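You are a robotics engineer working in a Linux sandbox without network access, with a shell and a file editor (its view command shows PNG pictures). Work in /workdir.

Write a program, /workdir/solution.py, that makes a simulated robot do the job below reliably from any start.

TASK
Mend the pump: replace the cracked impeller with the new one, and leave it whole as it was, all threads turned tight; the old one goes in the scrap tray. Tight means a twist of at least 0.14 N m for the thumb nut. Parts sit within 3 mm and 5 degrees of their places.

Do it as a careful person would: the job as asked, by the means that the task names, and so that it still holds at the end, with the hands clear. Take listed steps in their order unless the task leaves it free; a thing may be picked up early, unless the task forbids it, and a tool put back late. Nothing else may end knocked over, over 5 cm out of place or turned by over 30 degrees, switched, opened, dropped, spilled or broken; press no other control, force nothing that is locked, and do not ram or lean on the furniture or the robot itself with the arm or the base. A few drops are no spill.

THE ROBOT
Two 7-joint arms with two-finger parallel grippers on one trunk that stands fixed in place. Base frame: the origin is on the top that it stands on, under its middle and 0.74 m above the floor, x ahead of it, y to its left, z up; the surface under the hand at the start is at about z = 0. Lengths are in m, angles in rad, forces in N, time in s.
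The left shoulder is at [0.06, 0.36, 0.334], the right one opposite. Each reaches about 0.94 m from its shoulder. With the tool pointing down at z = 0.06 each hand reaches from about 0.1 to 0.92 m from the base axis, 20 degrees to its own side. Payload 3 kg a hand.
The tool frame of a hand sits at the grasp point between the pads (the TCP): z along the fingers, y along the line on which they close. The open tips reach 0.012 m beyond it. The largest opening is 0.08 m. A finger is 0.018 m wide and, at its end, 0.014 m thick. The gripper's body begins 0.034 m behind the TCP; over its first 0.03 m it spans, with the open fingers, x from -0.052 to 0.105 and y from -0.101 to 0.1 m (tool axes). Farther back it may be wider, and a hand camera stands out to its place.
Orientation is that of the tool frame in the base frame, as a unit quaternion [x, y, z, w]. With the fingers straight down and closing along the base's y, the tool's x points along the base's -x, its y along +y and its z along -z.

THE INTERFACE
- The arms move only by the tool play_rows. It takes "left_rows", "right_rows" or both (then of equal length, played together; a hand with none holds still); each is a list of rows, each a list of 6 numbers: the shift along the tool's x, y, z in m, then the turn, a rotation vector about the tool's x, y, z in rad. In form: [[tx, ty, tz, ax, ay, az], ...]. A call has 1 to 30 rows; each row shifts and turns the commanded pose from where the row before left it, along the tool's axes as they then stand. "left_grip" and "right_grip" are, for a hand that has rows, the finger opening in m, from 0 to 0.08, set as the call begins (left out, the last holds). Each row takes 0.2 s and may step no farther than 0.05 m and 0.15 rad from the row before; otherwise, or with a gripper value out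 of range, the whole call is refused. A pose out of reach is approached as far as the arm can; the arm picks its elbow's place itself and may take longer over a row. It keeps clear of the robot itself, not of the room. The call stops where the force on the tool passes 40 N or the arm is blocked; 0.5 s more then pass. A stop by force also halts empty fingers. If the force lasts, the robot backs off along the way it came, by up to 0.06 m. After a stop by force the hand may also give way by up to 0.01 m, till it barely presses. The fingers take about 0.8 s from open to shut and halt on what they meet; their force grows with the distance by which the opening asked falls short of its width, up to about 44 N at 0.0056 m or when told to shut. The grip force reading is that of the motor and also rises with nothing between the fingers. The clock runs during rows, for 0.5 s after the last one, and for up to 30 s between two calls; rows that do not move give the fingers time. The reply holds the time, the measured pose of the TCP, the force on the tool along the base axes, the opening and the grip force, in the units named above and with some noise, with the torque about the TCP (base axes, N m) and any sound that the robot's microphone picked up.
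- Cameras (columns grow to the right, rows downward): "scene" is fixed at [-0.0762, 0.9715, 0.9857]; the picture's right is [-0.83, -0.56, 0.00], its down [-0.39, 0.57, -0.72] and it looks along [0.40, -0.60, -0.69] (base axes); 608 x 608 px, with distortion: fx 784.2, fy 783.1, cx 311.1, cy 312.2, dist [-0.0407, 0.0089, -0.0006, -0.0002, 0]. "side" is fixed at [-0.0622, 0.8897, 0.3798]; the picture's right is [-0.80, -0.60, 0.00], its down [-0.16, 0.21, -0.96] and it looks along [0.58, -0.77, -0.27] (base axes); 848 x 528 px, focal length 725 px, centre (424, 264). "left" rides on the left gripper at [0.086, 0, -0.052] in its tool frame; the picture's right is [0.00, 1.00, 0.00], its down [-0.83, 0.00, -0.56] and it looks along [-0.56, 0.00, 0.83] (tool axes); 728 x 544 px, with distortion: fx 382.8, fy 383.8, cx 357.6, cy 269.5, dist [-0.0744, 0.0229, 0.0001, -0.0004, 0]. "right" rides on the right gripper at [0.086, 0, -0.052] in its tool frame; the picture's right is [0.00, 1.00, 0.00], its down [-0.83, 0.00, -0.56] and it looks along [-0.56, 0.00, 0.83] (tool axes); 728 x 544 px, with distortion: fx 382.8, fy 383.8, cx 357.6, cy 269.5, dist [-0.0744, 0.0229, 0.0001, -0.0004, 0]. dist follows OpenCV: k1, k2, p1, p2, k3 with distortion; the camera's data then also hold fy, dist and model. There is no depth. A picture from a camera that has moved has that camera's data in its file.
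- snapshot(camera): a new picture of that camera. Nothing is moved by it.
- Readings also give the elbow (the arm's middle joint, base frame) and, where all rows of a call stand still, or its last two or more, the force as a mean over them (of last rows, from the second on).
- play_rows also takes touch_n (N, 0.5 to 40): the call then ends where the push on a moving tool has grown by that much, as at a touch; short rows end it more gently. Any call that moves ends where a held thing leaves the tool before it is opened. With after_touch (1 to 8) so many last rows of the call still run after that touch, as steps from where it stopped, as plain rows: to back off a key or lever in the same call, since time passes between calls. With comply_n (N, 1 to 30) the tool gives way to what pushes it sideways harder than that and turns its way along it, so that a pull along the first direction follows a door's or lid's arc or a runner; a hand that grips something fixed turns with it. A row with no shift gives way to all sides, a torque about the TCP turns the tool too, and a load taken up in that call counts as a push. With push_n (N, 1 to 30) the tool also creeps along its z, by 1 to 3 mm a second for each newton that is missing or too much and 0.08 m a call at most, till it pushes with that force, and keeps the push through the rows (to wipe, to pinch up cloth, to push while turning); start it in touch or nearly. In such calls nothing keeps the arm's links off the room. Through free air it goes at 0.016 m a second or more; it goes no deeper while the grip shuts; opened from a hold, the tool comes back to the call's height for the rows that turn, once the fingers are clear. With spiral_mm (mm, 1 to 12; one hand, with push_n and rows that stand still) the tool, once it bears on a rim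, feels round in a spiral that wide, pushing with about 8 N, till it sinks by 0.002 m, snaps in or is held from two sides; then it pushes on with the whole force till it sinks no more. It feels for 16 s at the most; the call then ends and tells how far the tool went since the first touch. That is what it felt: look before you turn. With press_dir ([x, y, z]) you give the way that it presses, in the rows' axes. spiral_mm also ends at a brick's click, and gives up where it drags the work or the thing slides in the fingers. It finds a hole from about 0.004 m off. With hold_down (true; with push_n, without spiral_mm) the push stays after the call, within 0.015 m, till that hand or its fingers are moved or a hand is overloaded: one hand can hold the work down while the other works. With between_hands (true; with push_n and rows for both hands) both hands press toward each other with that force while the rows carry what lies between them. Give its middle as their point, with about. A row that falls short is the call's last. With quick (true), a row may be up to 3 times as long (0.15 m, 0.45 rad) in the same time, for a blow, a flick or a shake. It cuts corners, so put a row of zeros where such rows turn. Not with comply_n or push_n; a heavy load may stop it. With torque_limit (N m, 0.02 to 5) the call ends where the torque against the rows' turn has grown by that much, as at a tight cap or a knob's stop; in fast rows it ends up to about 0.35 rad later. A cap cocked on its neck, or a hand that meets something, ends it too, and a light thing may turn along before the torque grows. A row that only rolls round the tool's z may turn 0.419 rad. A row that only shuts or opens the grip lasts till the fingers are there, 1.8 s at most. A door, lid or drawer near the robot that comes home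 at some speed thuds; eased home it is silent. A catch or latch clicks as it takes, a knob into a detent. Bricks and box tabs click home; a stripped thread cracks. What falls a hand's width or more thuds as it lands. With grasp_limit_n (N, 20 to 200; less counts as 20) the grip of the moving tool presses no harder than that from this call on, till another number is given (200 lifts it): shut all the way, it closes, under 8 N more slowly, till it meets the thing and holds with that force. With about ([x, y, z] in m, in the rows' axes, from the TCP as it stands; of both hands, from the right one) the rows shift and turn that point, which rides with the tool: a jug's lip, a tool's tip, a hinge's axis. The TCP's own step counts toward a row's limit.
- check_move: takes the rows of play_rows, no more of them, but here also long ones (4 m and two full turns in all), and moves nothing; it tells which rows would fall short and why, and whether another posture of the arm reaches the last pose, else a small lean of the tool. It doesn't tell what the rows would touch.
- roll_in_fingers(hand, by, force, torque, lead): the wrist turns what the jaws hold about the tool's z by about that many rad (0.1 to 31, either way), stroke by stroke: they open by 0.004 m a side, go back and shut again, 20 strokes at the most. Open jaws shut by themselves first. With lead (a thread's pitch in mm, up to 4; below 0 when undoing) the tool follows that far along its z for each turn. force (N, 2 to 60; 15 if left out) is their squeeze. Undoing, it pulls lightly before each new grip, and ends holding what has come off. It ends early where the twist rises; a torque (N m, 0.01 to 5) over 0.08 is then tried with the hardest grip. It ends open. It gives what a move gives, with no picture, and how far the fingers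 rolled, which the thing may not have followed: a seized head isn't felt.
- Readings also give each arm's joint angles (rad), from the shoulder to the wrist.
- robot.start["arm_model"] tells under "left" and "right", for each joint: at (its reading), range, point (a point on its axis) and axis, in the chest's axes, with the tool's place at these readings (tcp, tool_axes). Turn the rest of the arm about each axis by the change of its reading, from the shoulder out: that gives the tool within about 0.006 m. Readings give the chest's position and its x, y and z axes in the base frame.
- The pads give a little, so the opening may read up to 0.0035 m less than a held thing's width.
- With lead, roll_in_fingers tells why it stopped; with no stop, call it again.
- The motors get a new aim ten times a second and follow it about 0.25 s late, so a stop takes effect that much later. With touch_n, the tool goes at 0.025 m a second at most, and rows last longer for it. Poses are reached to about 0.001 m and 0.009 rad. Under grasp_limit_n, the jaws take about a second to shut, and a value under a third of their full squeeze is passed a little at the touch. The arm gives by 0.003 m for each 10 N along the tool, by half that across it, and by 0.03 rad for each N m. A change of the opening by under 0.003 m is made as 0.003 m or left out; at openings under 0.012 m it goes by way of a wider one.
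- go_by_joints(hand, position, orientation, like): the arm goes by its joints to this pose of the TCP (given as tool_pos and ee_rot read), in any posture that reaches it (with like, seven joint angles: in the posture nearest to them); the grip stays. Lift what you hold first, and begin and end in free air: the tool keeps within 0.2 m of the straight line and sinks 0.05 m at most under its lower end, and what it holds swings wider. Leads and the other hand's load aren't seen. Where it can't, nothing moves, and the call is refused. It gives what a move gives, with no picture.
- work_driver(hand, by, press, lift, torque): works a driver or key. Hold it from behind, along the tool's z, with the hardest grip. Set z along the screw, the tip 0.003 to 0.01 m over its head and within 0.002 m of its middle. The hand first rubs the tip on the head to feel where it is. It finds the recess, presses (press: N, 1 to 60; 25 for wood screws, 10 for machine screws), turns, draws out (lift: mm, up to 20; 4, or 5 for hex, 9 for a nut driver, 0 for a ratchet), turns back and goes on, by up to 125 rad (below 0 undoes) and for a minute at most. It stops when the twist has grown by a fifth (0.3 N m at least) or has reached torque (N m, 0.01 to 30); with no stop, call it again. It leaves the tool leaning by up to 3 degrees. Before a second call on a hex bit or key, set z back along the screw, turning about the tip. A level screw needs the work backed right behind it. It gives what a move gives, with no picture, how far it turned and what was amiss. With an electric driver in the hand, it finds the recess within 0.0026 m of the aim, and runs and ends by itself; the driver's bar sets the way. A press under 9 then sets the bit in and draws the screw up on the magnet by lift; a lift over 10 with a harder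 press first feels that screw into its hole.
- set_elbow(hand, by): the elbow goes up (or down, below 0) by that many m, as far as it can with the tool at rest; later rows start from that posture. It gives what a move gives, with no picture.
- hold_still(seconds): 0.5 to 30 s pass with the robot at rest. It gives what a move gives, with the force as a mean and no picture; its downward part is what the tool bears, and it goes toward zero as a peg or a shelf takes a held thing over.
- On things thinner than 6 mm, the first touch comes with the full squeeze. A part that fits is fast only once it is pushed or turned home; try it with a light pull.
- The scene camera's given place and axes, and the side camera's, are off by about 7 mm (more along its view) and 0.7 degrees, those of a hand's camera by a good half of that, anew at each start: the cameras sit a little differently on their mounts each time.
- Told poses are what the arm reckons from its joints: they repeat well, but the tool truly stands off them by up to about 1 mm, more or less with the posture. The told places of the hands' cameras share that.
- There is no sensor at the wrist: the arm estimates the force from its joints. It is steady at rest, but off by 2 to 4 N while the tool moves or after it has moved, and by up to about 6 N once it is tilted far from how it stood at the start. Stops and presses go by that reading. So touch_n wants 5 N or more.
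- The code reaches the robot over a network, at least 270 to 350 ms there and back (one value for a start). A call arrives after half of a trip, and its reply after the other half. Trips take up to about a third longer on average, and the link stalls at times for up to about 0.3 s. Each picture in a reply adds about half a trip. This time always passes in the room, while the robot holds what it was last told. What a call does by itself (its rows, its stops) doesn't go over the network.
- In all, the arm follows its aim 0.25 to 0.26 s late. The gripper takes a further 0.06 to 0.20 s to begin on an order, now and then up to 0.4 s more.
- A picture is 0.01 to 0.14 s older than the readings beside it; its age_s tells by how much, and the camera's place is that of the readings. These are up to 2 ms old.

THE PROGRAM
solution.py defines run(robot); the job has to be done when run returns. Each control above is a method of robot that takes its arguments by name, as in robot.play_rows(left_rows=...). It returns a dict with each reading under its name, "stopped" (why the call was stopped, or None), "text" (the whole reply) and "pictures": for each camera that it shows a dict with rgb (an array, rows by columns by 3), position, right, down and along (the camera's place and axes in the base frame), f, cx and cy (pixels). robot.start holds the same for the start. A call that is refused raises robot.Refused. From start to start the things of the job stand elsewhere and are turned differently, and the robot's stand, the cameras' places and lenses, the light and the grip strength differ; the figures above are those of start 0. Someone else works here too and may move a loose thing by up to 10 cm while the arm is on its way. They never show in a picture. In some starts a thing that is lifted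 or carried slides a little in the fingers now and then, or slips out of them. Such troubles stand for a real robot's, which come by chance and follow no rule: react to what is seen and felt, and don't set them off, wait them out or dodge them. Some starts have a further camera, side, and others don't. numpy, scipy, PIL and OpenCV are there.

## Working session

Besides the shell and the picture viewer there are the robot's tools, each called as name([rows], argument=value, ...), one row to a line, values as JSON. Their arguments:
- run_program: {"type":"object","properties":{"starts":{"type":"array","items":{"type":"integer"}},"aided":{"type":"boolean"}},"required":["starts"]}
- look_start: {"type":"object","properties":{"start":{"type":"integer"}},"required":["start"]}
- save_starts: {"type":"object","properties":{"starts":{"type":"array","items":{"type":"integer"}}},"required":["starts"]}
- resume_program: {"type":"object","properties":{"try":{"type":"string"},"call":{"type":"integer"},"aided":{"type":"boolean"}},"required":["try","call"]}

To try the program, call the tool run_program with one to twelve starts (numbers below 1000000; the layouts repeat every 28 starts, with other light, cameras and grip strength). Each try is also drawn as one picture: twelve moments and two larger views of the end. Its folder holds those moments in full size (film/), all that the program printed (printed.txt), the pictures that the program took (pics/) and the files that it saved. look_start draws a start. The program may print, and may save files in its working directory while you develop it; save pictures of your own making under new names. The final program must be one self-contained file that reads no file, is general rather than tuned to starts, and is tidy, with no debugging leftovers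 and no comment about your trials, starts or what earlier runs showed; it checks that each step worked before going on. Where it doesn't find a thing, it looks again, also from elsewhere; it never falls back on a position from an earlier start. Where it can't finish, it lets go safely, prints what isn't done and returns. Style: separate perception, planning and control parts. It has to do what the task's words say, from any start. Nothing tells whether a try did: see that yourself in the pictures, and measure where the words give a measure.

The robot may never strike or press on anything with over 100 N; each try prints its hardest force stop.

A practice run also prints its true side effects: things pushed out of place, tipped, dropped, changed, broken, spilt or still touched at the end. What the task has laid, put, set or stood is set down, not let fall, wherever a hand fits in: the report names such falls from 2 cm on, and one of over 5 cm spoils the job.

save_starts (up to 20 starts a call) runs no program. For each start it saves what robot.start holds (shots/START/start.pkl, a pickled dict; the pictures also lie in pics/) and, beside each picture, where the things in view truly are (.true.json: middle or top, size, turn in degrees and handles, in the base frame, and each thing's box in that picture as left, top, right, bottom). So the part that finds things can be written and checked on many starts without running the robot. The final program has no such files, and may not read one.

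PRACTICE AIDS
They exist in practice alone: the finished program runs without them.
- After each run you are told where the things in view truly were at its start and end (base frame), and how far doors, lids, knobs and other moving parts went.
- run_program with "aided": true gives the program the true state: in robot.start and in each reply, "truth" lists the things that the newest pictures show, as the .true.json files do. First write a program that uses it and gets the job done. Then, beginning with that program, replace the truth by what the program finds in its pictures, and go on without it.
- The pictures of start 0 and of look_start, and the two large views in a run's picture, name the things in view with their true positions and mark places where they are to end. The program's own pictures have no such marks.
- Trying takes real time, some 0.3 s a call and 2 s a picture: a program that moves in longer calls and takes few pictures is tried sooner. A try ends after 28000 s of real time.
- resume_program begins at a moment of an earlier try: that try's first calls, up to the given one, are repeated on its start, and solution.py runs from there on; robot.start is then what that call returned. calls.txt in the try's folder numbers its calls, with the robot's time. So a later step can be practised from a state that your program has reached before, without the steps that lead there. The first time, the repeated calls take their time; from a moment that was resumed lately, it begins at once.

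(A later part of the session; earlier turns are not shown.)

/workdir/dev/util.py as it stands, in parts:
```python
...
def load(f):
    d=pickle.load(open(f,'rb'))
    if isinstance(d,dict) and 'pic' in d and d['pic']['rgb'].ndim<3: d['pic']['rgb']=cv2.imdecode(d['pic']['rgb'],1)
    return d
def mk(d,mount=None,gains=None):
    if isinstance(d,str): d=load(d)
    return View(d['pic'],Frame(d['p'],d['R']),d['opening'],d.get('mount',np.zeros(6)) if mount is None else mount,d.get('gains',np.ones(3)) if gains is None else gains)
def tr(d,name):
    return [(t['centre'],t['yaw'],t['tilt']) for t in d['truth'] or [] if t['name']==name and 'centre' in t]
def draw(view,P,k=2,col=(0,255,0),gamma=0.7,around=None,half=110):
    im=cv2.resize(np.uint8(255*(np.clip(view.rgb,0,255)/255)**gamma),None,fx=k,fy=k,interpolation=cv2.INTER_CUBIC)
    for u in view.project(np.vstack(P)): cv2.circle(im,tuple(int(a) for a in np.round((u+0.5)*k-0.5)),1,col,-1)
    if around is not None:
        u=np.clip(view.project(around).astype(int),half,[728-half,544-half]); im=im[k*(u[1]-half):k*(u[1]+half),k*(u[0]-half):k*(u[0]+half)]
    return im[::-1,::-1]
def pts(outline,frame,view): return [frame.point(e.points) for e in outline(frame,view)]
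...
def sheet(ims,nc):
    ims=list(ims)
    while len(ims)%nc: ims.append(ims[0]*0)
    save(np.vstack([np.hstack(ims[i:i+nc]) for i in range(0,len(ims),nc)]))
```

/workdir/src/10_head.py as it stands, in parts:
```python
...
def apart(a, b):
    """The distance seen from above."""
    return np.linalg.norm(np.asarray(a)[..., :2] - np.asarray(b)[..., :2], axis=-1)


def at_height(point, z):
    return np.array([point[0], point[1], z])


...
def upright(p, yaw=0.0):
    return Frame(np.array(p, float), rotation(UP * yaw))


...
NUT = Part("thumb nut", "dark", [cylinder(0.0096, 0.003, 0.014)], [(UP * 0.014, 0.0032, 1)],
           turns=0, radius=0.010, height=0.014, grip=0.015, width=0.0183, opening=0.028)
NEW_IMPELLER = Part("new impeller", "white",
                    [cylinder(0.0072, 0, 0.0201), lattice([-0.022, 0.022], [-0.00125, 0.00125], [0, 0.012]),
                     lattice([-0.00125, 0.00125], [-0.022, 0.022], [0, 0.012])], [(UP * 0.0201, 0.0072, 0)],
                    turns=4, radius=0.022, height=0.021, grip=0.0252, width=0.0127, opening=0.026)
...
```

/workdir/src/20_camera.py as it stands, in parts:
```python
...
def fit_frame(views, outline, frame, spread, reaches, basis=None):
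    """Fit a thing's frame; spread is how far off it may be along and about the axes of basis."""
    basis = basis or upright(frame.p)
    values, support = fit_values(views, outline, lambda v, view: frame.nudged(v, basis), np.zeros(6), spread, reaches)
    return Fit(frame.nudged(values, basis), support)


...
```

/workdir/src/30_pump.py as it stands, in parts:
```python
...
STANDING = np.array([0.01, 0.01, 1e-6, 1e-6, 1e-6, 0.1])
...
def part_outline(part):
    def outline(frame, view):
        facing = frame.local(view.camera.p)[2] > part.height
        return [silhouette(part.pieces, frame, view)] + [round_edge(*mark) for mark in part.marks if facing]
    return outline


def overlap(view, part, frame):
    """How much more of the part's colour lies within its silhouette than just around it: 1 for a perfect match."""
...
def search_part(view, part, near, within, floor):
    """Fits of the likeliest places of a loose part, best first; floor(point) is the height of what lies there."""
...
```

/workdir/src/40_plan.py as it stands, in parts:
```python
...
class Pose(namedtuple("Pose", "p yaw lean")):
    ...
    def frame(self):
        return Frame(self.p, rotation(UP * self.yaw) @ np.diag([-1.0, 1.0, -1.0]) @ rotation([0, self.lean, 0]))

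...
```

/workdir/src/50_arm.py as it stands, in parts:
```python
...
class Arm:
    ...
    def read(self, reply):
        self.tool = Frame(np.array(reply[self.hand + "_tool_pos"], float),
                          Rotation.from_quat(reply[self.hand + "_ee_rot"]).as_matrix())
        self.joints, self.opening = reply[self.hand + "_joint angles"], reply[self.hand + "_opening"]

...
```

```bash
cd /workdir && python dev/lg.py 022_start19 128 175 "thumb nut" | cut -c1-260
```

```text
128 l stroke [ 0.2754 -0.0586  0.104 ] e[-0.3 -0.6  0.4] y0.71 l0.00 F[-0.9 -3.3  2. ] Mz0.00 op0.0183 head pan, tilt: [-0.209, 1.009] T[0.276, -0.058, 0.096] -79 0
129 l stroke [ 0.2753 -0.0579  0.1046] e[-0.4  0.1  0.7] y-0.99 l0.00 F[-0.6 -1.4  2.3] Mz0.00 op0.0283 head pan, tilt: [-0.209, 1.009] T[0.276, -0.058, 0.096] -79 0
130 l stroke [ 0.2759 -0.0586  0.1044] e[ 0.2 -0.6  0.5] y0.71 l0.00 F[-2.   0.1  1.6] Mz-0.08 op0.0186 head pan, tilt: [-0.209, 1.009] T[0.276, -0.058, 0.096] 19 0
131 l stroke [ 0.2759 -0.0576  0.1044] e[0.2 0.4 0.3] y-0.99 l0.00 F[-1.  -1.5  1.7] Mz0.01 op0.0286 head pan, tilt: [-0.209, 1.009] T[0.276, -0.058, 0.096] 19 0
132 l stroke [ 0.2753 -0.0588  0.1046] e[-0.4 -0.8  0.5] y0.71 l0.00 F[-0.8 -4.   2. ] Mz-0.13 op0.0184 head pan, tilt: [-0.209, 1.009] T[0.276, -0.058, 0.096] 116 0
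133 l stroke [ 0.2763 -0.0581  0.1047] e[ 0.6 -0.1  0.3] y-0.99 l0.00 F[-0.2 -0.3  1.4] Mz-0.07 op0.0284 head pan, tilt: [-0.209, 1.009] T[0.276, -0.058, 0.096] 116 0
134 l stroke [ 0.2759 -0.0584  0.1049] e[ 0.2 -0.4  0.5] y0.71 l0.00 F[-0.8 -1.   1.5] Mz-0.02 op0.0181 head pan, tilt: [-0.209, 1.009] T[0.276, -0.058, 0.097] -146 0
135 l stroke [ 0.2756 -0.058   0.1052] e[-0.1 -0.   0.5] y-0.99 l0.00 F[-0.9  0.2 -0.6] Mz-0.12 op0.0282 head pan, tilt: [-0.209, 1.009] T[0.276, -0.058, 0.097] -146 0
136 l stroke [ 0.2757 -0.0585  0.1049] e[-0.  -0.5  0.2] y0.71 l0.00 F[-0.4 -2.5  1.3] Mz0.05 op0.0186 head pan, tilt: [-0.209, 1.009] T[0.276, -0.058, 0.097] -49 0
137 l stroke [ 0.2755 -0.0581  0.1052] e[-0.2 -0.1  0.2] y-0.99 l0.00 F[-0.2 -0.1  1.8] Mz-0.09 op0.0286 head pan, tilt: [-0.209, 1.009] T[0.276, -0.058, 0.097] -48 0
138 l stroke [ 0.276  -0.0581  0.1054] e[ 0.3 -0.1  0.4] y0.71 l0.00 F[0.2 0.1 1.5] Mz-0.11 op0.0181 head pan, tilt: [-0.209, 1.009] T[0.276, -0.058, 0.097] 49 0
139 l rise [ 0.2759 -0.0583  0.1092] e[ 0.2 -0.3  0.2] y0.71 l0.00 F[ 0.2 -0.6 -0.7] Mz-0.10 op0.0181 head pan, tilt: [-0.209, 1.009] T[0.276, -0.058, 0.101] 49 0
140 l rise [ 0.2759 -0.0581  0.1217] e[ 0.2 -0.1  0.7] y0.71 l0.00 F[ 0.  -0.3 -0.1] Mz-0.05 op0.0181 head pan, tilt: [-0.209, 1.009] T[0.276, -0.058, 0.113] 49 0
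141 l travel [ 0.2756 -0.0578  0.1454] e[-0.1  0.2  0.4] y0.71 l0.00 F[ 0.4 -0.6  0.8] Mz-0.03 op0.0181 head pan, tilt: [-0.209, 1.009] T[0.276, -0.058, 0.137] 49 0
142 l J [ 0.3152 -0.1674  0.148 ] e[0. 0. 0.] y-4.66 l-0.00 F[0.1 0.5 0.9] Mz-0.11 op0.0000 STOP stopped (left hand): the held thing left the tool; the commanded pose is now the measured  head pan, tilt: [-0.209, 1.009]|heard: thud T[0.339, -0.107, 0.091] -38 
143 l J [0.2998 0.6199 0.3996] e[-0.1 -0.1 -0.4] y0.83 l0.00 F[ 1.5 -2.1  1.1] Mz-0.10 op0.0000 head pan, tilt: [-0.209, 1.009] T[0.416, 0.028, 0.007] -12 0
144 r J [ 0.3589 -0.1345  0.1518] e[-0.2 -0.2 -0.5] y0.65 l0.45 F[-0.3 -3.2  0.6] Mz-0.09 op0.0800 head pan, tilt: [-0.209, 1.009] T[0.339, -0.107, 0.091] -38 0
145 look locate>views_around T[0.416, 0.028, 0.007] -12 0 T[0.311, -0.165, 0.007] 176 0 T[0.339, -0.107, 0.091] -38 0
146 r J [ 0.3557 -0.1311  0.152 ] e[ 0.3  0.3 -0.3] y0.66 l0.45 F[ 0.9 -2.3  0.5] Mz0.03 op0.0800 head pan, tilt: [-0.209, 1.009] T[0.339, -0.107, 0.091] -38 0
147 look locate>views_around T[0.416, 0.028, 0.007] -12 0 T[0.311, -0.165, 0.007] 176 0 T[0.339, -0.107, 0.091] -38 0
148 r J [ 0.4497 -0.3504  0.5499] e[-0.2 -0.4 -0.1] y0.03 l0.00 F[-0.8  0.1 -0.5] Mz0.13 op0.0800 head pan, tilt: [-0.209, 1.009] T[0.339, -0.107, 0.091] -38 0
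149 l grip [0.2998 0.6201 0.3998] e[-0.1  0.1 -0.2] y0.83 l0.00 F[ 1.2 -1.4  1.8] Mz-0.05 op0.0281 head pan, tilt: [-0.209, 1.009] T[0.416, 0.028, 0.007] -12 0
150 l J [ 0.3123 -0.1669  0.0862] e[0.1 0.2 0.2] y-4.66 l-0.25 F[ 1.  -0.7  1.3] Mz0.10 op0.0281 head pan, tilt: [-0.209, 1.009] T[0.339, -0.107, 0.091] -38 0
151 l lower [ 0.3125 -0.1673  0.0554] e[ 0.3 -0.2 -0.6] y-4.66 l-0.25 F[ 1.3 -0.9  2.5] Mz0.14 op0.0281 head pan, tilt: [-0.209, 1.009] T[0.311, -0.165, 0.007] 176 0
152 look stow>pick_up T[0.416, 0.028, 0.007] -12 0 T[0.311, -0.165, 0.007] 176 0 T[0.339, -0.107, 0.091] -38 0
153 l pick_up [ 0.3112 -0.1671  0.0558] e[ 0.5 -0.1 -0.2] y-4.66 l-0.25 F[ 1.8 -1.2  2. ] Mz0.09 op0.0281 head pan, tilt: [-0.209, 1.009] T[0.311, -0.165, 0.007] 176 0
154 l lower [ 0.3108 -0.1673  0.0229] e[ 0.1 -0.3  0. ] y-4.66 l-0.25 F[-0.6 -1.6  2.6] Mz-0.03 op0.0281 STOP head pan, tilt: [-0.209, 1.009] T[0.311, -0.165, 0.007] 176 0
155 l rise [ 0.3108 -0.1669  0.0269] e[0.1 0.1 0. ] y-4.66 l-0.25 F[ 0.  -1.9 -0.8] Mz-0.06 op0.0281 head pan, tilt: [-0.209, 1.009] T[0.311, -0.165, 0.007] 176 0
156 l lower [ 0.3109 -0.1676  0.0232] e[ 0.2 -0.6  0. ] y-4.66 l-0.25 F[-0.8 -1.4  2.6] Mz-0.06 op0.0281 STOP head pan, tilt: [-0.209, 1.009] T[0.311, -0.165, 0.007] 176 0
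157 l grip [ 0.3098 -0.1682  0.0236] e[-0.9 -1.2  0.4] y-4.66 l-0.25 F[-3.3 -1.9  2.5] Mz-0.18 op0.0397 head pan, tilt: [-0.209, 1.009] T[0.311, -0.165, 0.007] 176 0
158 l rise [ 0.3103 -0.1665  0.0581] e[-0.4  0.5 -0.1] y-4.66 l-0.25 F[ 0.8 -2.3 -0.2] Mz-0.11 op0.0400 head pan, tilt: [-0.209, 1.009] T[0.311, -0.165, 0.007] 176 0
159 l travel [ 0.311  -0.1663  0.0732] e[0.3 0.7 0. ] y-4.66 l-0.25 F[ 0.2 -2.   0.1] Mz-0.10 op0.0400 head pan, tilt: [-0.209, 1.009] T[0.311, -0.165, 0.007] 176 0
160 l J [ 0.3338 -0.2143  0.1518] e[-0.5 -0.1 -0.5] y-1.13 l0.45 F[ 0.1 -0.9  0.3] Mz-0.19 op0.0400 head pan, tilt: [-0.209, 1.009] T[0.339, -0.107, 0.091] -38 0
161 look locate>views_around T[0.416, 0.028, 0.007] -12 0 T[0.311, -0.165, 0.007] 176 0 T[0.339, -0.107, 0.091] -38 0
162 l J [ 0.3339 -0.2143  0.1518] e[-0.5 -0.6 -0.5] y-1.12 l0.45 F[ 0.3 -0.9  0.5] Mz-0.19 op0.0400 head pan, tilt: [-0.209, 1.009] T[0.339, -0.107, 0.091] -38 0
163 look locate>views_around T[0.416, 0.028, 0.007] -12 0 T[0.311, -0.165, 0.007] 176 0 T[0.339, -0.107, 0.091] -38 0
164 l grip [ 0.3345 -0.2137  0.1524] e[ 0.1 -0.   0.1] y-1.12 l0.45 F[ 0.  -1.8  0.5] Mz-0.10 op0.0281 head pan, tilt: [-0.209, 1.009] T[0.339, -0.107, 0.091] -38 0
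165 l J [ 0.3105 -0.1662  0.0711] e[-0.4  0.2  0.1] y-4.66 l-0.25 F[-0.8 -2.3  1.4] Mz0.02 op0.0281 head pan, tilt: [-0.209, 1.009] T[0.311, -0.165, 0.007] 176 0
166 l lower [ 0.3106 -0.1662  0.0557] e[-0.3  0.2 -0.3] y-4.66 l-0.25 F[-0.1 -1.5  2.9] Mz-0.07 op0.0281 head pan, tilt: [-0.209, 1.009] T[0.311, -0.165, 0.007] 176 0
167 look stow>pick_up T[0.416, 0.028, 0.007] -12 0 T[0.311, -0.165, 0.007] 176 0 T[0.339, -0.107, 0.091] -38 0
168 l pick_up [ 0.3106 -0.1663  0.0558] e[-0.   0.1 -0.2] y-4.66 l-0.25 F[-0.2 -1.6  2.8] Mz-0.06 op0.0281 head pan, tilt: [-0.209, 1.009] T[0.311, -0.165, 0.007] 176 0
169 l lower [ 0.3112 -0.167   0.0231] e[ 0.6 -0.6  0. ] y-4.66 l-0.25 F[-0.2  0.4  3.7] Mz-0.12 op0.0281 STOP head pan, tilt: [-0.209, 1.009] T[0.311, -0.165, 0.007] 176 0
170 l rise [ 0.311  -0.1665  0.0269] e[ 0.4 -0.1 -0.2] y-4.66 l-0.25 F[-0.4  0.   1.4] Mz-0.09 op0.0281 head pan, tilt: [-0.209, 1.009] T[0.311, -0.165, 0.007] 176 0
171 l lower [ 0.3109 -0.1668  0.0232] e[ 0.3 -0.4  0. ] y-4.66 l-0.25 F[-0.7 -0.5  3.3] Mz0.06 op0.0281 STOP head pan, tilt: [-0.209, 1.009] T[0.311, -0.165, 0.007] 176 0
172 l grip [ 0.3095 -0.1674  0.0239] e[-1.1 -1.   0.7] y-4.66 l-0.25 F[-3.5 -1.4  3. ] Mz-0.13 op0.0396 head pan, tilt: [-0.209, 1.009] T[0.311, -0.165, 0.007] 176 0
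173 l rise [ 0.3101 -0.1657  0.0584] e[-0.5  0.7  0.2] y-4.66 l-0.25 F[ 1.4 -0.5 -0.5] Mz-0.10 op0.0400 head pan, tilt: [-0.209, 1.009] T[0.311, -0.165, 0.007] 176 0
174 l travel [ 0.3102 -0.1658  0.0733] e[-0.4  0.6  0.1] y-4.66 l-0.25 F[-0.2 -0.9 -0.6] Mz-0.16 op0.0400 head pan, tilt: [-0.209, 1.009] T[0.311, -0.165, 0.007] 176 0
175 l J [ 0.3341 -0.2138  0.1524] e[-0.1 -0.2  0.1] y-1.12 l0.45 F[-0.6 -2.1  0.3] Mz-0.16 op0.0400 head pan, tilt: [-0.209, 1.009] T[0.339, -0.107, 0.091] -38 0
```

```bash
cd /workdir && for s in 5 24 26; do echo "=== $s"; grep -n -B8 -A1 "refused" runs/022_start$s/note.txt | head -30 | cut -c1-200; done
```

```text
=== 5
31-   247 find_part cracked impeller [ 0.2738 -0.2863  0.004 ] yaw 2.4 tilt 0.0
32-== fit the new impeller call 247 t 586.0
33-   252 search_tray blue [0.2855 0.204  0.    ] yaw 113.0 tilt 0.0
34-   252 find_part new impeller None
35-   254 search_tray blue [0.285  0.2035 0.    ] yaw 112.0 tilt 0.0
36-   254 find_part new impeller [0.2624 0.2323 0.004 ] yaw 22.3 tilt 0.0
37-   257 find_part new impeller None
38-SETBACK call 257 the new impeller has been moved
39:SETBACK call 261 a move was refused: it found no way there; nothing moved
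40:SETBACK call 264 a move was refused: it found no way there; nothing moved
41:SETBACK call 265 a move was refused: it found no way there; nothing moved
42:SETBACK call 266 a move was refused: it found no way there; nothing moved
43:SETBACK call 267 a move was refused: it found no way there; nothing moved
44:SETBACK call 268 a move was refused: it found no way there; nothing moved
45:SETBACK call 269 a move was refused: it found no way there; nothing moved
46-== put the parts down call 269 t 620.6
=== 24
22-   207 shows_ground wood True
23-   211 find_part thumb nut [0.2449 0.0514 0.    ] yaw -0.0 tilt 0.0
24-== take off the housing call 211 t 501.1
25-   215 refine_pump  [ 0.1561 -0.0676 -0.    ] yaw -99.6 tilt 0.0
26-   224 shows_ground wood True
27-   228 find_part housing [ 0.2951 -0.0983 -0.    ] yaw 162.6 tilt 0.0
28-== put the cracked impeller in the scrap tray call 228 t 536.4
29-   232 refine_pump  [ 0.1553 -0.0673 -0.    ] yaw -99.7 tilt 0.0
30:SETBACK call 239 a move was refused: it found no way there; nothing moved
31-   243 shows_ground wood True
=== 26
42-== put the housing back call 285 t 685.6
43-   290 find_part housing [ 0.3017  0.0126 -0.    ] yaw -39.9 tilt 0.0
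44-   298 refine_pump  [ 0.1752  0.0859 -0.    ] yaw -110.7 tilt 0.0
45-   298 refine_held housing [ 0.0004 -0.0003  0.0475] yaw 135.3 tilt 179.6 s=0.45
46-== screw on thumb nut 1 call 306 t 727.7
47-   310 find_part thumb nut [ 0.2929  0.1734 -0.    ] yaw -0.0 tilt 0.0
48-   317 refine_pump  [0.1748 0.0863 0.    ] yaw -110.7 tilt 0.0
49-== screw on thumb nut 2 call 369 t 878.2
50:SETBACK call 370 a move was refused: it found no way there; nothing moved
51:SETBACK call 371 a move was refused: it found no way there; nothing moved
52:SETBACK call 372 a move was refused: it found no way there; nothing moved
53:SETBACK call 373 a move was refused: it found no way there; nothing moved
54:SETBACK call 374 a move was refused: it found no way there; nothing moved
55:SETBACK call 375 a move was refused: it found no way there; nothing moved
56:SETBACK call 376 a move was refused: it found no way there; nothing moved
57:SETBACK call 377 a move was refused: it found no way there; nothing moved
58-== put the parts down call 377 t 878.2
```

```bash
cd /workdir && for s in 0 3 7 10 24 26; do echo "=== $s"; grep -B4 -A4 "been moved" runs/022_start$s/note.txt | cut -c1-200; done
```

```text
=== 0
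== fit the new impeller call 246 t 571.0
   249 search_tray blue [0.349 0.354 0.   ] yaw 72.0 tilt 0.0
   249 find_part new impeller [0.3506 0.3909 0.004 ] yaw 71.9 tilt 0.0
   253 find_part new impeller None
SETBACK call 253 the new impeller has been moved
   258 search_tray blue [0.35   0.3535 0.    ] yaw 72.0 tilt 0.0
   258 find_part new impeller [0.3473 0.3251 0.004 ] yaw -17.4 tilt 0.0
   263 find_part new impeller [0.3464 0.3248 0.004 ] yaw 72.2 tilt 0.0
   270 refine_pump  [0.2831 0.1288 0.    ] yaw -134.8 tilt 0.0
=== 3
   356 find_part thumb nut [ 0.3066  0.2043 -0.    ] yaw 0.0 tilt 0.0
   363 refine_pump  [ 0.4021  0.1033 -0.    ] yaw -93.6 tilt 0.0
== screw on thumb nut 3 call 415 t 974.6
   419 find_part thumb nut None
SETBACK call 419 the thumb nut has been moved
   423 search_tray red [ 0.3835 -0.181   0.    ] yaw 82.0 tilt 0.0
   423 find_part thumb nut [ 0.3973 -0.0466  0.    ] yaw -0.0 tilt 0.0
   427 find_part thumb nut [ 0.3973 -0.0466 -0.    ] yaw -0.0 tilt 0.0
   434 refine_pump  [ 0.4014  0.1041 -0.    ] yaw -93.2 tilt 0.0
=== 7
== fit the new impeller call 246 t 588.4
   249 search_tray blue [0.4005 0.2355 0.    ] yaw 86.0 tilt 0.0
   249 find_part new impeller [0.3918 0.2716 0.004 ] yaw 86.2 tilt 0.0
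   253 find_part new impeller None
SETBACK call 253 the new impeller has been moved
   257 search_tray blue [0.4   0.235 0.   ] yaw 86.0 tilt 0.0
   257 find_part new impeller [0.392  0.2717 0.004 ] yaw 86.3 tilt 0.0
   261 find_part new impeller [0.3917 0.2718 0.004 ] yaw 86.2 tilt 0.0
   269 refine_pump  [ 0.2054 -0.0826  0.    ] yaw -128.3 tilt 0.0
=== 10
   281 refine_pump  [ 0.2292 -0.0044 -0.    ] yaw -114.1 tilt 0.0
   281 refine_held housing [0.0004 0.0001 0.0455] yaw -142.7 tilt 179.6 s=0.41
== screw on thumb nut 1 call 289 t 696.1
   294 find_part thumb nut None
SETBACK call 294 the thumb nut has been moved
   298 find_part thumb nut [ 0.3918 -0.0324 -0.    ] yaw -0.0 tilt 0.0
   302 find_part thumb nut None
SETBACK call 302 the thumb nut has been moved
   306 find_part thumb nut [ 0.3925 -0.0332  0.    ] yaw -0.0 tilt 0.0
   309 find_part thumb nut [ 0.3927 -0.0329 -0.    ] yaw -0.0 tilt 0.0
   316 refine_pump  [ 0.2286 -0.0043  0.    ] yaw -114.0 tilt 0.0
== screw on thumb nut 2 call 368 t 874.4
=== 24
   377 find_part thumb nut [ 0.236  -0.1895 -0.    ] yaw -0.0 tilt 0.0
   385 refine_pump  [ 0.1566 -0.069  -0.    ] yaw -100.0 tilt 0.0
== screw on thumb nut 3 call 438 t 1034.7
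   443 find_part thumb nut None
SETBACK call 443 the thumb nut has been moved
   448 search_tray blue [0.281  0.1965 0.    ] yaw 94.0 tilt 0.0
   448 find_part thumb nut [ 0.2145  0.0904 -0.    ] yaw 0.0 tilt 0.0
   452 find_part thumb nut [ 0.2132  0.0903 -0.    ] yaw 0.0 tilt 0.0
   459 refine_pump  [ 0.1557 -0.0671 -0.    ] yaw -99.8 tilt 0.0
=== 26
== fit the new impeller call 247 t 578.4
   251 search_tray blue [0.32  0.334 0.   ] yaw 79.0 tilt 0.0
   251 find_part new impeller [0.3153 0.37   0.004 ] yaw -10.3 tilt 0.0
   258 find_part new impeller None
SETBACK call 258 the new impeller has been moved
   265 search_tray blue [0.3195 0.3335 0.    ] yaw 79.0 tilt 0.0
   265 find_part new impeller [0.303  0.3045 0.004 ] yaw -13.5 tilt 0.0
   270 find_part new impeller [0.3025 0.3052 0.004 ] yaw -13.4 tilt 0.0
   277 refine_pump  [ 0.1755  0.086  -0.    ] yaw -110.7 tilt 0.0
```

```bash
cd /workdir && python dev/lg.py 022_start5 247 270 "new impeller" | cut -c1-200 | sed 's/head pan, tilt: [^T]*//'; echo; python dev/lg.py 022_start26 364 372 "thumb nut" | cut -c1-200| sed 's/head pan, tilt: [^T]*//'; echo;  python dev/lg.py 022_start24 234 262 "cracked" | cut -c1-200| sed 's/head pan, tilt: [^T]*//'; tail -12 runs/022_start5/calls.txt | cut -c1-300; tail -8 runs/022_start26/calls.txt | cut -c1-300
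```

```text
247 look scrap_impeller>set_down T[0.263, 0.232, 0.015] -68 0
248 l J [ 0.1797 -0.001   0.3003] e[-0.1 -0.2  0.3] y0.71 l-0.00 F[ 2.1 -1.   0.7] Mz0.08 op0.0262 T[0.263, 0.232, 0.015] -68 0
249 l J [0.2997 0.62   0.3998] e[-0.4  0.1 -0.2] y0.83 l0.00 F[0.7 0.  1.4] Mz0.08 op0.0262 T[0.263, 0.232, 0.015] -68 0
250 r J [ 0.1993 -0.0072  0.2993] e[-0.3 -0.6 -0.7] y1.19 l0.45 F[ 0.7 -0.4  0.5] Mz0.20 op0.0800 T[0.263, 0.232, 0.015] -68 0
251 r J [0.3011 0.2504 0.152 ] e[-0.  -0.1 -0.3] y1.19 l0.45 F[ 0.  -1.1 -0.2] Mz0.18 op0.0800 T[0.263, 0.232, 0.015] -68 0
252 look locate>views_around T[0.263, 0.232, 0.015] -68 0
253 r J [0.3012 0.2502 0.2432] e[ 0.1 -0.3  0.9] y1.19 l0.45 F[-0.1  0.5 -1.2] Mz0.05 op0.0800 T[0.263, 0.232, 0.015] -68 0
254 look locate>views_around T[0.263, 0.232, 0.015] -68 0
255 r grip [0.3011 0.2504 0.2425] e[-0.  -0.1  0.2] y1.19 l0.45 F[-0.4  0.1 -2. ] Mz0.05 op0.0264 T[0.263, 0.232, 0.015] -68 0
256 r J [0.2625 0.2321 0.0694] e[ 0.1 -0.2  0.2] y1.63 l0.00 F[-0.8  0.5 -0.1] Mz0.05 op0.0264 T[0.263, 0.232, 0.015] -68 0
257 look bring>pick_up T[0.263, 0.232, 0.015] -68 0
258 r grip [0.2626 0.232  0.069 ] e[ 0.2 -0.3 -0.2] y1.63 l0.00 F[-0.9  0.5 -0.2] Mz0.05 op0.0382 T[0.263, 0.232, 0.015] -68 0
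259 r rise [0.2628 0.2322 0.1047] e[ 0.4 -0.1  0.5] y1.63 l0.00 F[-0.5  1.1 -0.8] Mz-0.05 op0.0382 T[0.263, 0.232, 0.015] -68 0
260 r travel [0.2623 0.2314 0.1191] e[-0.1 -0.9 -0.1] y1.24 l0.45 F[ 0.6  1.5 -1.5] Mz-0.04 op0.0382 T[0.263, 0.232, 0.015] -68 0
262 r grip [0.2624 0.2317 0.1192] e[ 0.  -0.6  0. ] y1.63 l0.00 F[ 0.4  1.6 -1.3] Mz-0.03 op0.0502 T[0.263, 0.232, 0.015] -68 0
263 r rise [0.2623 0.2317 0.1542] e[-0.1 -0.6  0. ] y1.24 l0.45 F[ 0.3  1.4 -1. ] Mz-0.03 op0.0502 T[0.263, 0.232, 0.015] -68 0
270 r travel [0.2621 0.2323 0.3646] e[-0.3  0.   0.4] y1.63 l0.00 F[-0.4  0.  -2.4] Mz-0.04 op0.0502 T[0.263, 0.232, 0.015] -68 0

364 r stroke [0.2182 0.0688 0.0994] e[-0.6 -0.2 -0.1] y3.63 l0.00 F[0.1 1.9 0. ] Mz0.10 op0.0286 T[0.219, 0.068, 0.092] -151 0
365 r stroke [0.2194 0.0686 0.099 ] e[ 0.6 -0.4 -0.5] y1.93 l0.00 F[3.8 1.5 0.2] Mz0.12 op0.0183 T[0.219, 0.068, 0.091] 111 0
366 r stroke [0.2189 0.0689 0.0988] e[ 0.1 -0.1 -0.5] y3.63 l0.00 F[ 0.   1.4 -0.1] Mz0.11 op0.0283 T[0.219, 0.068, 0.091] 111 0
367 r stroke [0.2197 0.0681 0.0986] e[ 0.9 -0.9 -0.7] y1.93 l0.00 F[3.1 0.2 0.2] Mz0.10 op0.0185 T[0.22, 0.068, 0.091] 13 0
368 r grip [0.219  0.0693 0.0985] e[ 0.2  0.3 -0.8] y1.93 l0.00 F[0.2 1.1 0.1] Mz0.15 op0.0286 T[0.22, 0.068, 0.091] 13 0
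369 r rise [0.2188 0.0688 0.1338] e[ 0.  -0.2 -0.5] y1.23 l0.45 F[-0.1  1.2 -0.9] Mz0.00 op0.0286 T[0.22, 0.068, 0.091] 13 0

234 l lower [ 0.1554 -0.0667  0.0822] e[0.1 0.6 0. ] y-3.31 l0.00 F[-0.1 -1.2 -0.8] Mz-0.01 op0.0255 T[0.157, -0.068, 0.068] -100 0
235 l grip [ 0.1553 -0.0671  0.0824] e[0.  0.2 0.2] y-3.31 l0.00 F[-0.8 -2.7 -1.2] Mz-0.10 op0.0127 T[0.157, -0.068, 0.068] -100 0
236 l rise [ 0.1552 -0.067   0.096 ] e[-0.1  0.3 -0.2] y-3.31 l0.00 F[-0.2 -1.  -0.9] Mz0.00 op0.0127 heard: pop T[0.157, -0.067, 0.081] -100 0
237 l rise [ 0.1549 -0.0673  0.1296] e[-0.4 -0.  -0.6] y-3.31 l0.00 F[ 0.  -1.   0.3] Mz0.05 op0.0127 T[0.156, -0.067, 0.115] -100 0
238 l travel [ 0.1548 -0.067   0.1446] e[-0.5  0.3  0.2] y-0.46 l-0.00 F[-1.1 -1.9 -1.1] Mz-0.01 op0.0127 T[0.156, -0.067, 0.13] -100 0
240 l recover [ 0.1555 -0.0671  0.1595] e[ 0.2  0.2 -0.5] y-3.31 l0.00 F[-0.1 -1.1 -0.9] Mz-0.12 op0.0127 T[0.157, -0.067, 0.145] -100 0
241 l J [0.3064 0.0712 0.1105] e[0.4 0.2 0.1] y-1.26 l-0.00 F[-1.5 -1.3  0.5] Mz-0.16 op0.0127 T[0.306, 0.073, 0.096] 18 0
242 l lower [0.3062 0.0706 0.0652] e[ 0.2 -0.4 -0.2] y-1.26 l-0.00 F[-0.6 -1.2 -0.1] Mz0.00 op0.0127 T[0.306, 0.072, 0.05] 18 0
243 look park>set_down T[0.305, 0.072, 0.05] 18 0
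244 l lower [0.3066 0.0707 0.0256] e[ 0.6 -0.3  0. ] y-1.26 l-0.00 F[-0.2 -1.2 -0.2] Mz0.02 op0.0127 STOP T[0.306, 0.072, 0.011] 18 0
245 l grip [0.3066 0.0707 0.0256] e[ 0.6 -0.3  0. ] y-1.26 l-0.00 F[-0.2 -1.  -0.1] Mz0.02 op0.0258 T[0.306, 0.072, 0.011] 18 0
246 l rise [0.3056 0.071  0.0607] e[-0.4  0.   0.1] y-1.26 l-0.00 F[ 0.3 -1.7 -0.5] Mz-0.19 op0.0258 T[0.306, 0.072, 0.011] 18 0
247 look park>set_down T[0.306, 0.072, 0.011] 18 0
248 l grip [0.3056 0.0709 0.0603] e[-0.4 -0.1 -0.3] y-1.26 l-0.00 F[ 0.1 -1.5 -1. ] Mz-0.16 op0.0258 T[0.306, 0.072, 0.011] 18 0
249 l J [0.3055 0.0725 0.0646] e[ 0.4 -0.  -0.6] y-1.26 l0.00 F[-0.4 -0.8 -1.9] Mz-0.04 op0.0258 T[0.306, 0.072, 0.011] 18 0
250 look scrap_impeller>pick_up T[0.306, 0.072, 0.011] 18 0
251 l pick_up [0.3049 0.0728 0.0652] e[-0.1  0.1  0. ] y-1.26 l0.00 F[-0.1 -1.  -1. ] Mz-0.08 op0.0258 T[0.306, 0.072, 0.011] 18 0
252 l lower [0.305  0.0727 0.0252] e[-0. -0.  0.] y-1.26 l0.00 F[ 0.5 -0.5  0.1] Mz0.05 op0.0258 T[0.306, 0.072, 0.011] 18 0
253 l grip [0.305  0.0727 0.0253] e[-0.  -0.   0.1] y-1.26 l0.00 F[ 0.6 -0.5  0.3] Mz0.05 op0.0127 T[0.305, 0.072, 0.011] 18 0
254 l rise [0.3048 0.0728 0.0549] e[-0.2  0.1 -0.3] y-1.26 l0.00 F[-0.3 -1.7  0.3] Mz-0.06 op0.0127 T[0.305, 0.072, 0.04] 18 0
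255 l travel [0.3051 0.0726 0.1   ] e[ 0.1 -0.1 -0.2] y-1.26 l0.00 F[-1.3 -0.3  0.1] Mz-0.14 op0.0127 T[0.305, 0.072, 0.085] 18 0
256 l J [ 0.2974 -0.3416  0.0996] e[-0.1  0.5 -0.6] y-0.46 l-0.00 F[-0.8 -0.8 -0.6] Mz-0.08 op0.0127 T[0.298, -0.342, 0.085] 64 0
257 l lower [ 0.2973 -0.3421  0.0692] e[-0.2 -0.  -0.1] y-0.46 l-0.00 F[-0.4 -0.2 -0.4] Mz0.10 op0.0127 T[0.298, -0.342, 0.054] 64 0
258 look scrap_impeller>set_down T[0.298, -0.342, 0.055] 64 0
259 l lower [ 0.2976 -0.3422  0.0293] e[ 0.1 -0.1  0. ] y-0.46 l-0.00 F[-0.9 -1.1  0.8] Mz0.16 op0.0127 STOP T[0.298, -0.343, 0.015] 64 0
260 l grip [ 0.2976 -0.3422  0.0292] e[ 0.1 -0.1 -0.1] y-0.46 l-0.00 F[-0.9 -1.3  0.3] Mz0.17 op0.0258 T[0.298, -0.343, 0.015] 64 0
261 l rise [ 0.2976 -0.3418  0.064 ] e[ 0.1  0.3 -0.3] y-0.46 l-0.00 F[ 0.7 -1.7 -1.1] Mz0.04 op0.0258 T[0.298, -0.343, 0.015] 64 0
262 look scrap_impeller>set_down T[0.298, -0.343, 0.015] 64 0
253 606.6 s go_by_joints
254 607.0 s snapshot
255 609.7 s play_rows
256 612.3 s go_by_joints
257 612.6 s snapshot
258 614.2 s play_rows
259 615.9 s play_rows
260 617.1 s play_rows
261 618.9 s play_rows
262 620.6 s play_rows
263 627.0 s play_rows
264 630.1 s go_by_joints
363 864.5 s play_rows
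364 867.4 s play_rows
365 870.3 s play_rows
366 872.8 s play_rows
367 875.2 s play_rows
368 876.4 s play_rows
369 878.2 s play_rows
370 884.9 s go_by_joints
```

```bash
cd /workdir && cat > dev/x9.py <<'E'
exec(open('/workdir/dev/util.py').read())
cases=[(5,252,'new impeller'),(5,257,'new impeller'),(7,253,'new impeller'),(3,419,'thumb nut'),(10,294,'thumb nut'),(10,302,'thumb nut'),(24,443,'thumb nut'),(26,258,'new impeller'),(0,253,'new impeller')]
ims=[]
for s,n,name in cases:
    d=load(f'/workdir/runs/022_start{s}/v{n:04d}.pkl'); v=mk(d)
    t=sorted(tr(d,name),key=lambda t:apart(t[0],d['p']))[0]
    part=NUT if name=='thumb nut' else NEW_IMPELLER
    z=0.004 if part is NEW_IMPELLER else 0
    f=upright(at_height(t[0],z),np.radians(t[1]))
    print(s,n,t,d['p'],d['hand'])
    for r in search_part(v,part,f.p,0.015,lambda p:z):
        spread = STANDING * [0.3, 0.3, 1, 1, 1, 1 if part.turns else 1e-5]
        fr,su=fit_frame([v],part_outline(part),r.frame,spread,(5,3,2,2))
        print('   ',r.frame.p,'%.2f'%r.support,fr.p,'su %.2f ov %.2f'%(su,overlap(v,part,fr)))
    ims.append(draw(v,pts(part_outline(part),f,v),k=2,around=f.p,half=100))
sheet(ims,3)
E
python dev/x9.py
```

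```text
5 252 ([0.263, 0.232, 0.015], -68.0, 0) [0.3011 0.2504 0.152 ] right
    [0.2623 0.2328 0.004 ] 0.92 [0.2627 0.2322 0.004 ] su 0.93 ov 0.87
5 257 ([0.263, 0.232, 0.015], -68.0, 0) [0.2625 0.2321 0.0694] right
    [0.2625 0.236  0.004 ] 0.53 [0.2622 0.2349 0.004 ] su 0.38 ov 0.52
7 253 ([0.392, 0.272, 0.015], -94.0, 0) [0.3916 0.2712 0.0692] left
    [0.3885 0.2808 0.004 ] 0.41 [0.3882 0.281  0.004 ] su 0.26 ov 0.41
3 419 ([0.397, -0.046, 0.007], -41.0, 0) [ 0.3969 -0.046   0.0552] right
    [ 0.397  -0.0447  0.    ] 0.42 [ 0.3971 -0.0467 -0.    ] su 0.61 ov 0.41
10 294 ([0.334, 0.104, 0.007], -85.0, 0) [0.3548 0.0549 0.055 ] left
    [0.3345 0.1042 0.    ] 0.85 [0.3344 0.1043 0.    ] su 0.88 ov 0.85
    [0.334  0.1042 0.    ] 0.85 [ 0.3344  0.1043 -0.    ] su 0.88 ov 0.85
10 302 ([0.392, -0.033, 0.007], 136.0, 0) [ 0.3912 -0.0325  0.0547] right
    [ 0.3948 -0.032   0.    ] 0.66 [ 0.393  -0.0329 -0.    ] su 0.73 ov 0.65
24 443 ([0.214, 0.09, 0.007], -52.0, 0) [0.2449 0.0513 0.0548] left
    [0.2133 0.0905 0.    ] 0.75 [0.2136 0.0905 0.    ] su 0.82 ov 0.75
26 258 ([0.303, 0.305, 0.015], -104.0, 0) [0.3156 0.3699 0.0699] right
    [0.2998 0.3105 0.004 ] 0.36 [0.2997 0.3102 0.004 ] su 0.27 ov 0.35
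0 253 ([0.346, 0.326, 0.015], -108.0, 0) [0.3518 0.391  0.07  ] left
    [0.3478 0.3258 0.004 ] 0.90 [0.3476 0.3256 0.004 ] su 0.85 ov 0.91
```

View /workdir/pics/a.png

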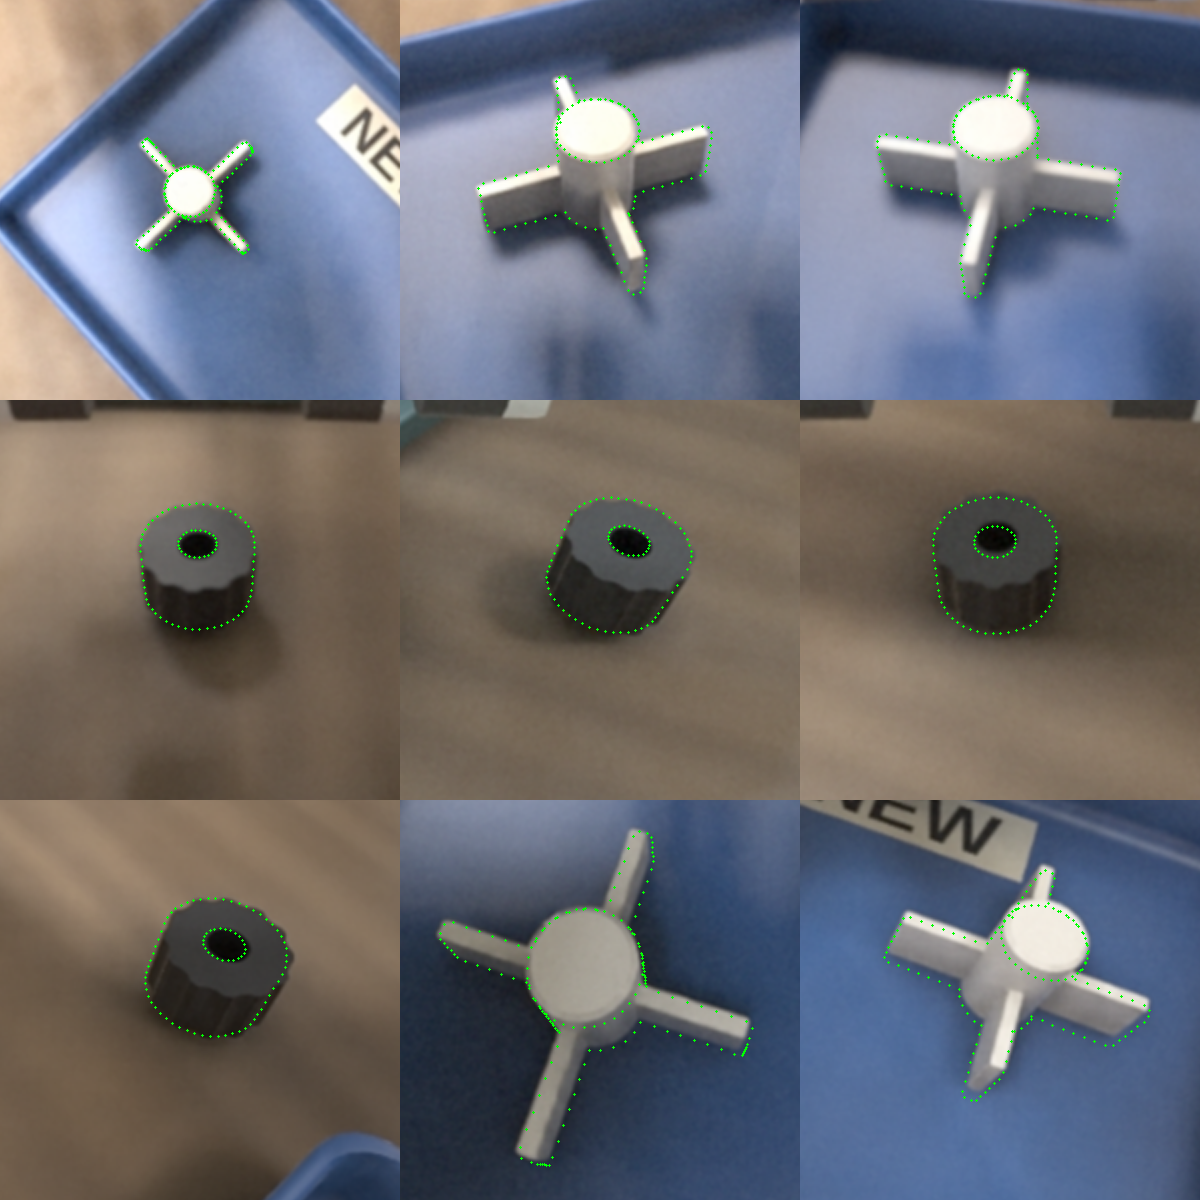

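```bash
cd /workdir && python dev/lg.py 022_start10 289 312 "thumb nut" | cut -c1-200 | sed 's/head pan, tilt: [^T]*//'; grep "thumb nut \[" runs/022_start10/note.txt
```

```text
289 look _run_code>fit_housing T[0.354, 0.054, 0.007] 148 0 T[0.155, -0.126, 0.007] 38 0 T[0.334, 0.104, 0.007] -85 0
290 r J [ 0.4503 -0.3501  0.5506] e[-0.  -0.1  0.6] y0.03 l0.00 F[0.3 0.1 1.7] Mz-0.02 op0.0462 T[0.155, -0.126, 0.007] 38 0
291 l grip [0.3002 0.62   0.3999] e[-0.1  0.  -0.1] y0.83 l0.00 F[-0.5  0.1  1.9] Mz-0.11 op0.0286 T[0.334, 0.104, 0.007] -85 0
292 l J [0.3548 0.0544 0.07  ] e[ 0.1 -0.4 -0. ] y-2.77 l0.00 F[-0.4  1.2  2.5] Mz-0.01 op0.0286 T[0.334, 0.104, 0.007] -85 0
293 l lower [0.3548 0.0549 0.055 ] e[ 0.1  0.1 -0. ] y-2.77 l0.00 F[-2.   0.   2.4] Mz0.02 op0.0286 T[0.334, 0.104, 0.007] -85 0
294 look bring>pick_up T[0.392, -0.033, 0.007] 136 0 T[0.155, -0.126, 0.007] 38 0 T[0.334, 0.104, 0.007] -85 0
295 l grip [0.3547 0.0551 0.055 ] e[-0.   0.3 -0. ] y-2.77 l0.00 F[-1.5 -0.7  2.5] Mz0.02 op0.0406 T[0.334, 0.104, 0.007] -85 0
296 l rise [0.3547 0.0549 0.0906] e[-0.   0.1  0.6] y-2.77 l0.00 F[-0.2  0.7  1.5] Mz-0.16 op0.0406 T[0.334, 0.104, 0.007] -85 0
297 l J [0.3922 0.0154 0.1523] e[-0.6  0.1  0. ] y-0.80 l0.45 F[0.4 0.7 1.7] Mz0.05 op0.0406 T[0.392, -0.033, 0.007] 136 0
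298 look locate>views_around T[0.392, -0.033, 0.007] 136 0 T[0.155, -0.126, 0.007] 38 0 T[0.334, 0.104, 0.007] -85 0
299 l J [0.3001 0.6198 0.4002] e[-0.2 -0.2  0.2] y0.83 l0.00 F[-1.1  0.7  1.9] Mz-0.10 op0.0406 T[0.334, 0.104, 0.007] -85 0
300 r grip [ 0.4504 -0.3501  0.55  ] e[ 0.1 -0.1  0. ] y0.03 l0.00 F[ 0.  -0.8  1.6] Mz-0.07 op0.0282 T[0.392, -0.033, 0.007] 136 0
301 r J [ 0.3912 -0.0325  0.0547] e[-0.6 -0.1 -0.3] y0.39 l0.00 F[ 1.4 -1.1  1.2] Mz0.10 op0.0282 T[0.392, -0.033, 0.007] 136 0
302 look bring>pick_up T[0.392, -0.033, 0.007] 136 0 T[0.155, -0.126, 0.007] 38 0 T[0.334, 0.104, 0.007] -85 0
303 r grip [ 0.3915 -0.0324  0.0551] e[-0.3  0.   0.1] y0.39 l0.00 F[ 1.6 -1.1  1.2] Mz0.09 op0.0402 T[0.392, -0.033, 0.007] 136 0
304 r rise [ 0.3919 -0.0322  0.0903] e[0.1 0.2 0.3] y0.39 l0.00 F[ 0.9 -0.7 -1.2] Mz-0.05 op0.0402 T[0.392, -0.033, 0.007] 136 0
305 r J [0.431  0.0064 0.152 ] e[ 0.2  0.3 -0.3] y0.78 l0.45 F[ 0.7 -0.9 -0.1] Mz0.00 op0.0402 T[0.392, -0.033, 0.007] 136 0
306 look locate>views_around T[0.392, -0.033, 0.007] 136 0 T[0.155, -0.126, 0.007] 38 0 T[0.334, 0.104, 0.007] -85 0
307 r grip [0.4309 0.0065 0.1521] e[ 0.1  0.4 -0.2] y0.78 l0.45 F[ 1.  -0.6  0.1] Mz-0.03 op0.0282 T[0.392, -0.033, 0.007] 136 0
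308 r J [ 0.3925 -0.0334  0.0556] e[-0.  -0.2  0.6] y0.38 l0.00 F[ 1.5 -0.2  0.3] Mz-0.10 op0.0282 T[0.392, -0.033, 0.007] 136 0
309 look bring>pick_up T[0.392, -0.033, 0.007] 136 0 T[0.155, -0.126, 0.007] 38 0 T[0.334, 0.104, 0.007] -85 0
310 r pick_up [ 0.3925 -0.0333  0.0555] e[-0.2 -0.4  0.5] y0.38 l0.00 F[ 1.1 -0.2  0.4] Mz-0.09 op0.0282 T[0.392, -0.033, 0.007] 136 0
311 r lower [ 0.3923 -0.033   0.0153] e[-0.4 -0.1  0.3] y0.38 l0.00 F[ 0.8 -0.7  2.6] Mz-0.05 op0.0282 T[0.392, -0.033, 0.007] 136 0
312 r grip [ 0.3924 -0.0328  0.0152] e[-0.3  0.1  0.2] y0.38 l0.00 F[ 0.8 -0.6  2.8] Mz-0.02 op0.0179 T[0.392, -0.033, 0.007] 136 0
   84 find_part thumb nut [0.3547 0.0548 0.    ] yaw -0.0 tilt 0.0
   147 find_part thumb nut [ 0.1551 -0.1253  0.    ] yaw -0.0 tilt 0.0
   210 find_part thumb nut [0.3337 0.1043 0.    ] yaw 0.0 tilt 0.0
   298 find_part thumb nut [ 0.3918 -0.0324 -0.    ] yaw -0.0 tilt 0.0
   306 find_part thumb nut [ 0.3925 -0.0332  0.    ] yaw -0.0 tilt 0.0
   309 find_part thumb nut [ 0.3927 -0.0329 -0.    ] yaw -0.0 tilt 0.0
   373 find_part thumb nut [ 0.1552 -0.1251 -0.    ] yaw 0.0 tilt 0.0
   437 find_part thumb nut [ 0.3337  0.1044 -0.    ] yaw -0.0 tilt 0.0
```

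```bash
cd /workdir && python - <<'E'
import cv2,numpy as np,glob
ims=[cv2.resize(cv2.imread(glob.glob(f'shots/{s}/pics/*scene.png')[0]),(500,500)) for s in (2,5,11,19,24,26)]
cv2.imwrite('pics/a.png',np.vstack([np.hstack(ims[:3]),np.hstack(ims[3:])]))
E
python - <<'E'
import pickle,glob,numpy as np
np.set_printoptions(precision=3,suppress=True,linewidth=200)
for f in sorted(glob.glob('/workdir/runs/022*/log.pkl')):
    L=pickle.load(open(f,'rb')); rows=[]
    for e in L:
        r=e['r']
        if 'right_elbow' in r: rows.append([e['n'],r['right_elbow'][1],r['right_joint angles'][0],r['right_joint angles'][1],'blocked' in (r['stopped'] or '')])
    rows=np.array(rows); ok=rows[rows[:,4]==0]
    first=rows[rows[:,4]==1][:1]
    if len(first): ok=ok[ok[:,0]<first[0,0]]
    print(f[14:27],ok[np.argsort(ok[:,1])[:2],:4].ravel(),first)
E
```

```text
022_start0/lo [ 1.    -0.364  0.38  -0.274  2.    -0.363  0.382 -0.271] []
022_start10/l [44.    -0.366  0.054 -0.49  45.    -0.366  0.054 -0.49 ] []
022_start11/l [206.     -0.379   1.1    -0.325 239.     -0.369   0.567  -0.305] [[251.     -0.457   1.131  -0.595   1.   ]]
022_start14/l [252.     -0.453   1.312  -0.555 222.     -0.399   1.206  -0.387] [[253.     -0.454   1.312  -0.559   1.   ]]
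022_start17/l [10.    -0.421  1.285 -0.454 12.    -0.421  1.054 -0.471] []
022_start19/l [14.    -0.365  0.051 -0.49  26.    -0.365  0.051 -0.49 ] []
022_start2/lo [250.     -0.454   1.302  -0.559  78.     -0.366   1.138  -0.281] [[251.     -0.442   1.306  -0.518   1.   ]]
022_start24/l [12.    -0.392  1.185 -0.361 51.    -0.365  0.044 -0.492] []
022_start26/l [255.     -0.431   1.204  -0.492 262.     -0.427   1.203  -0.48 ] []
022_start3/lo [531.     -0.362   0.028  -0.494 251.     -0.362   0.026  -0.49 ] []
022_start5/lo [271.     -0.363   0.031  -0.492  16.     -0.362   0.026  -0.496] []
022_start7/lo [ 12.     -0.383   1.045  -0.335 239.     -0.373   1.056  -0.305] []
```

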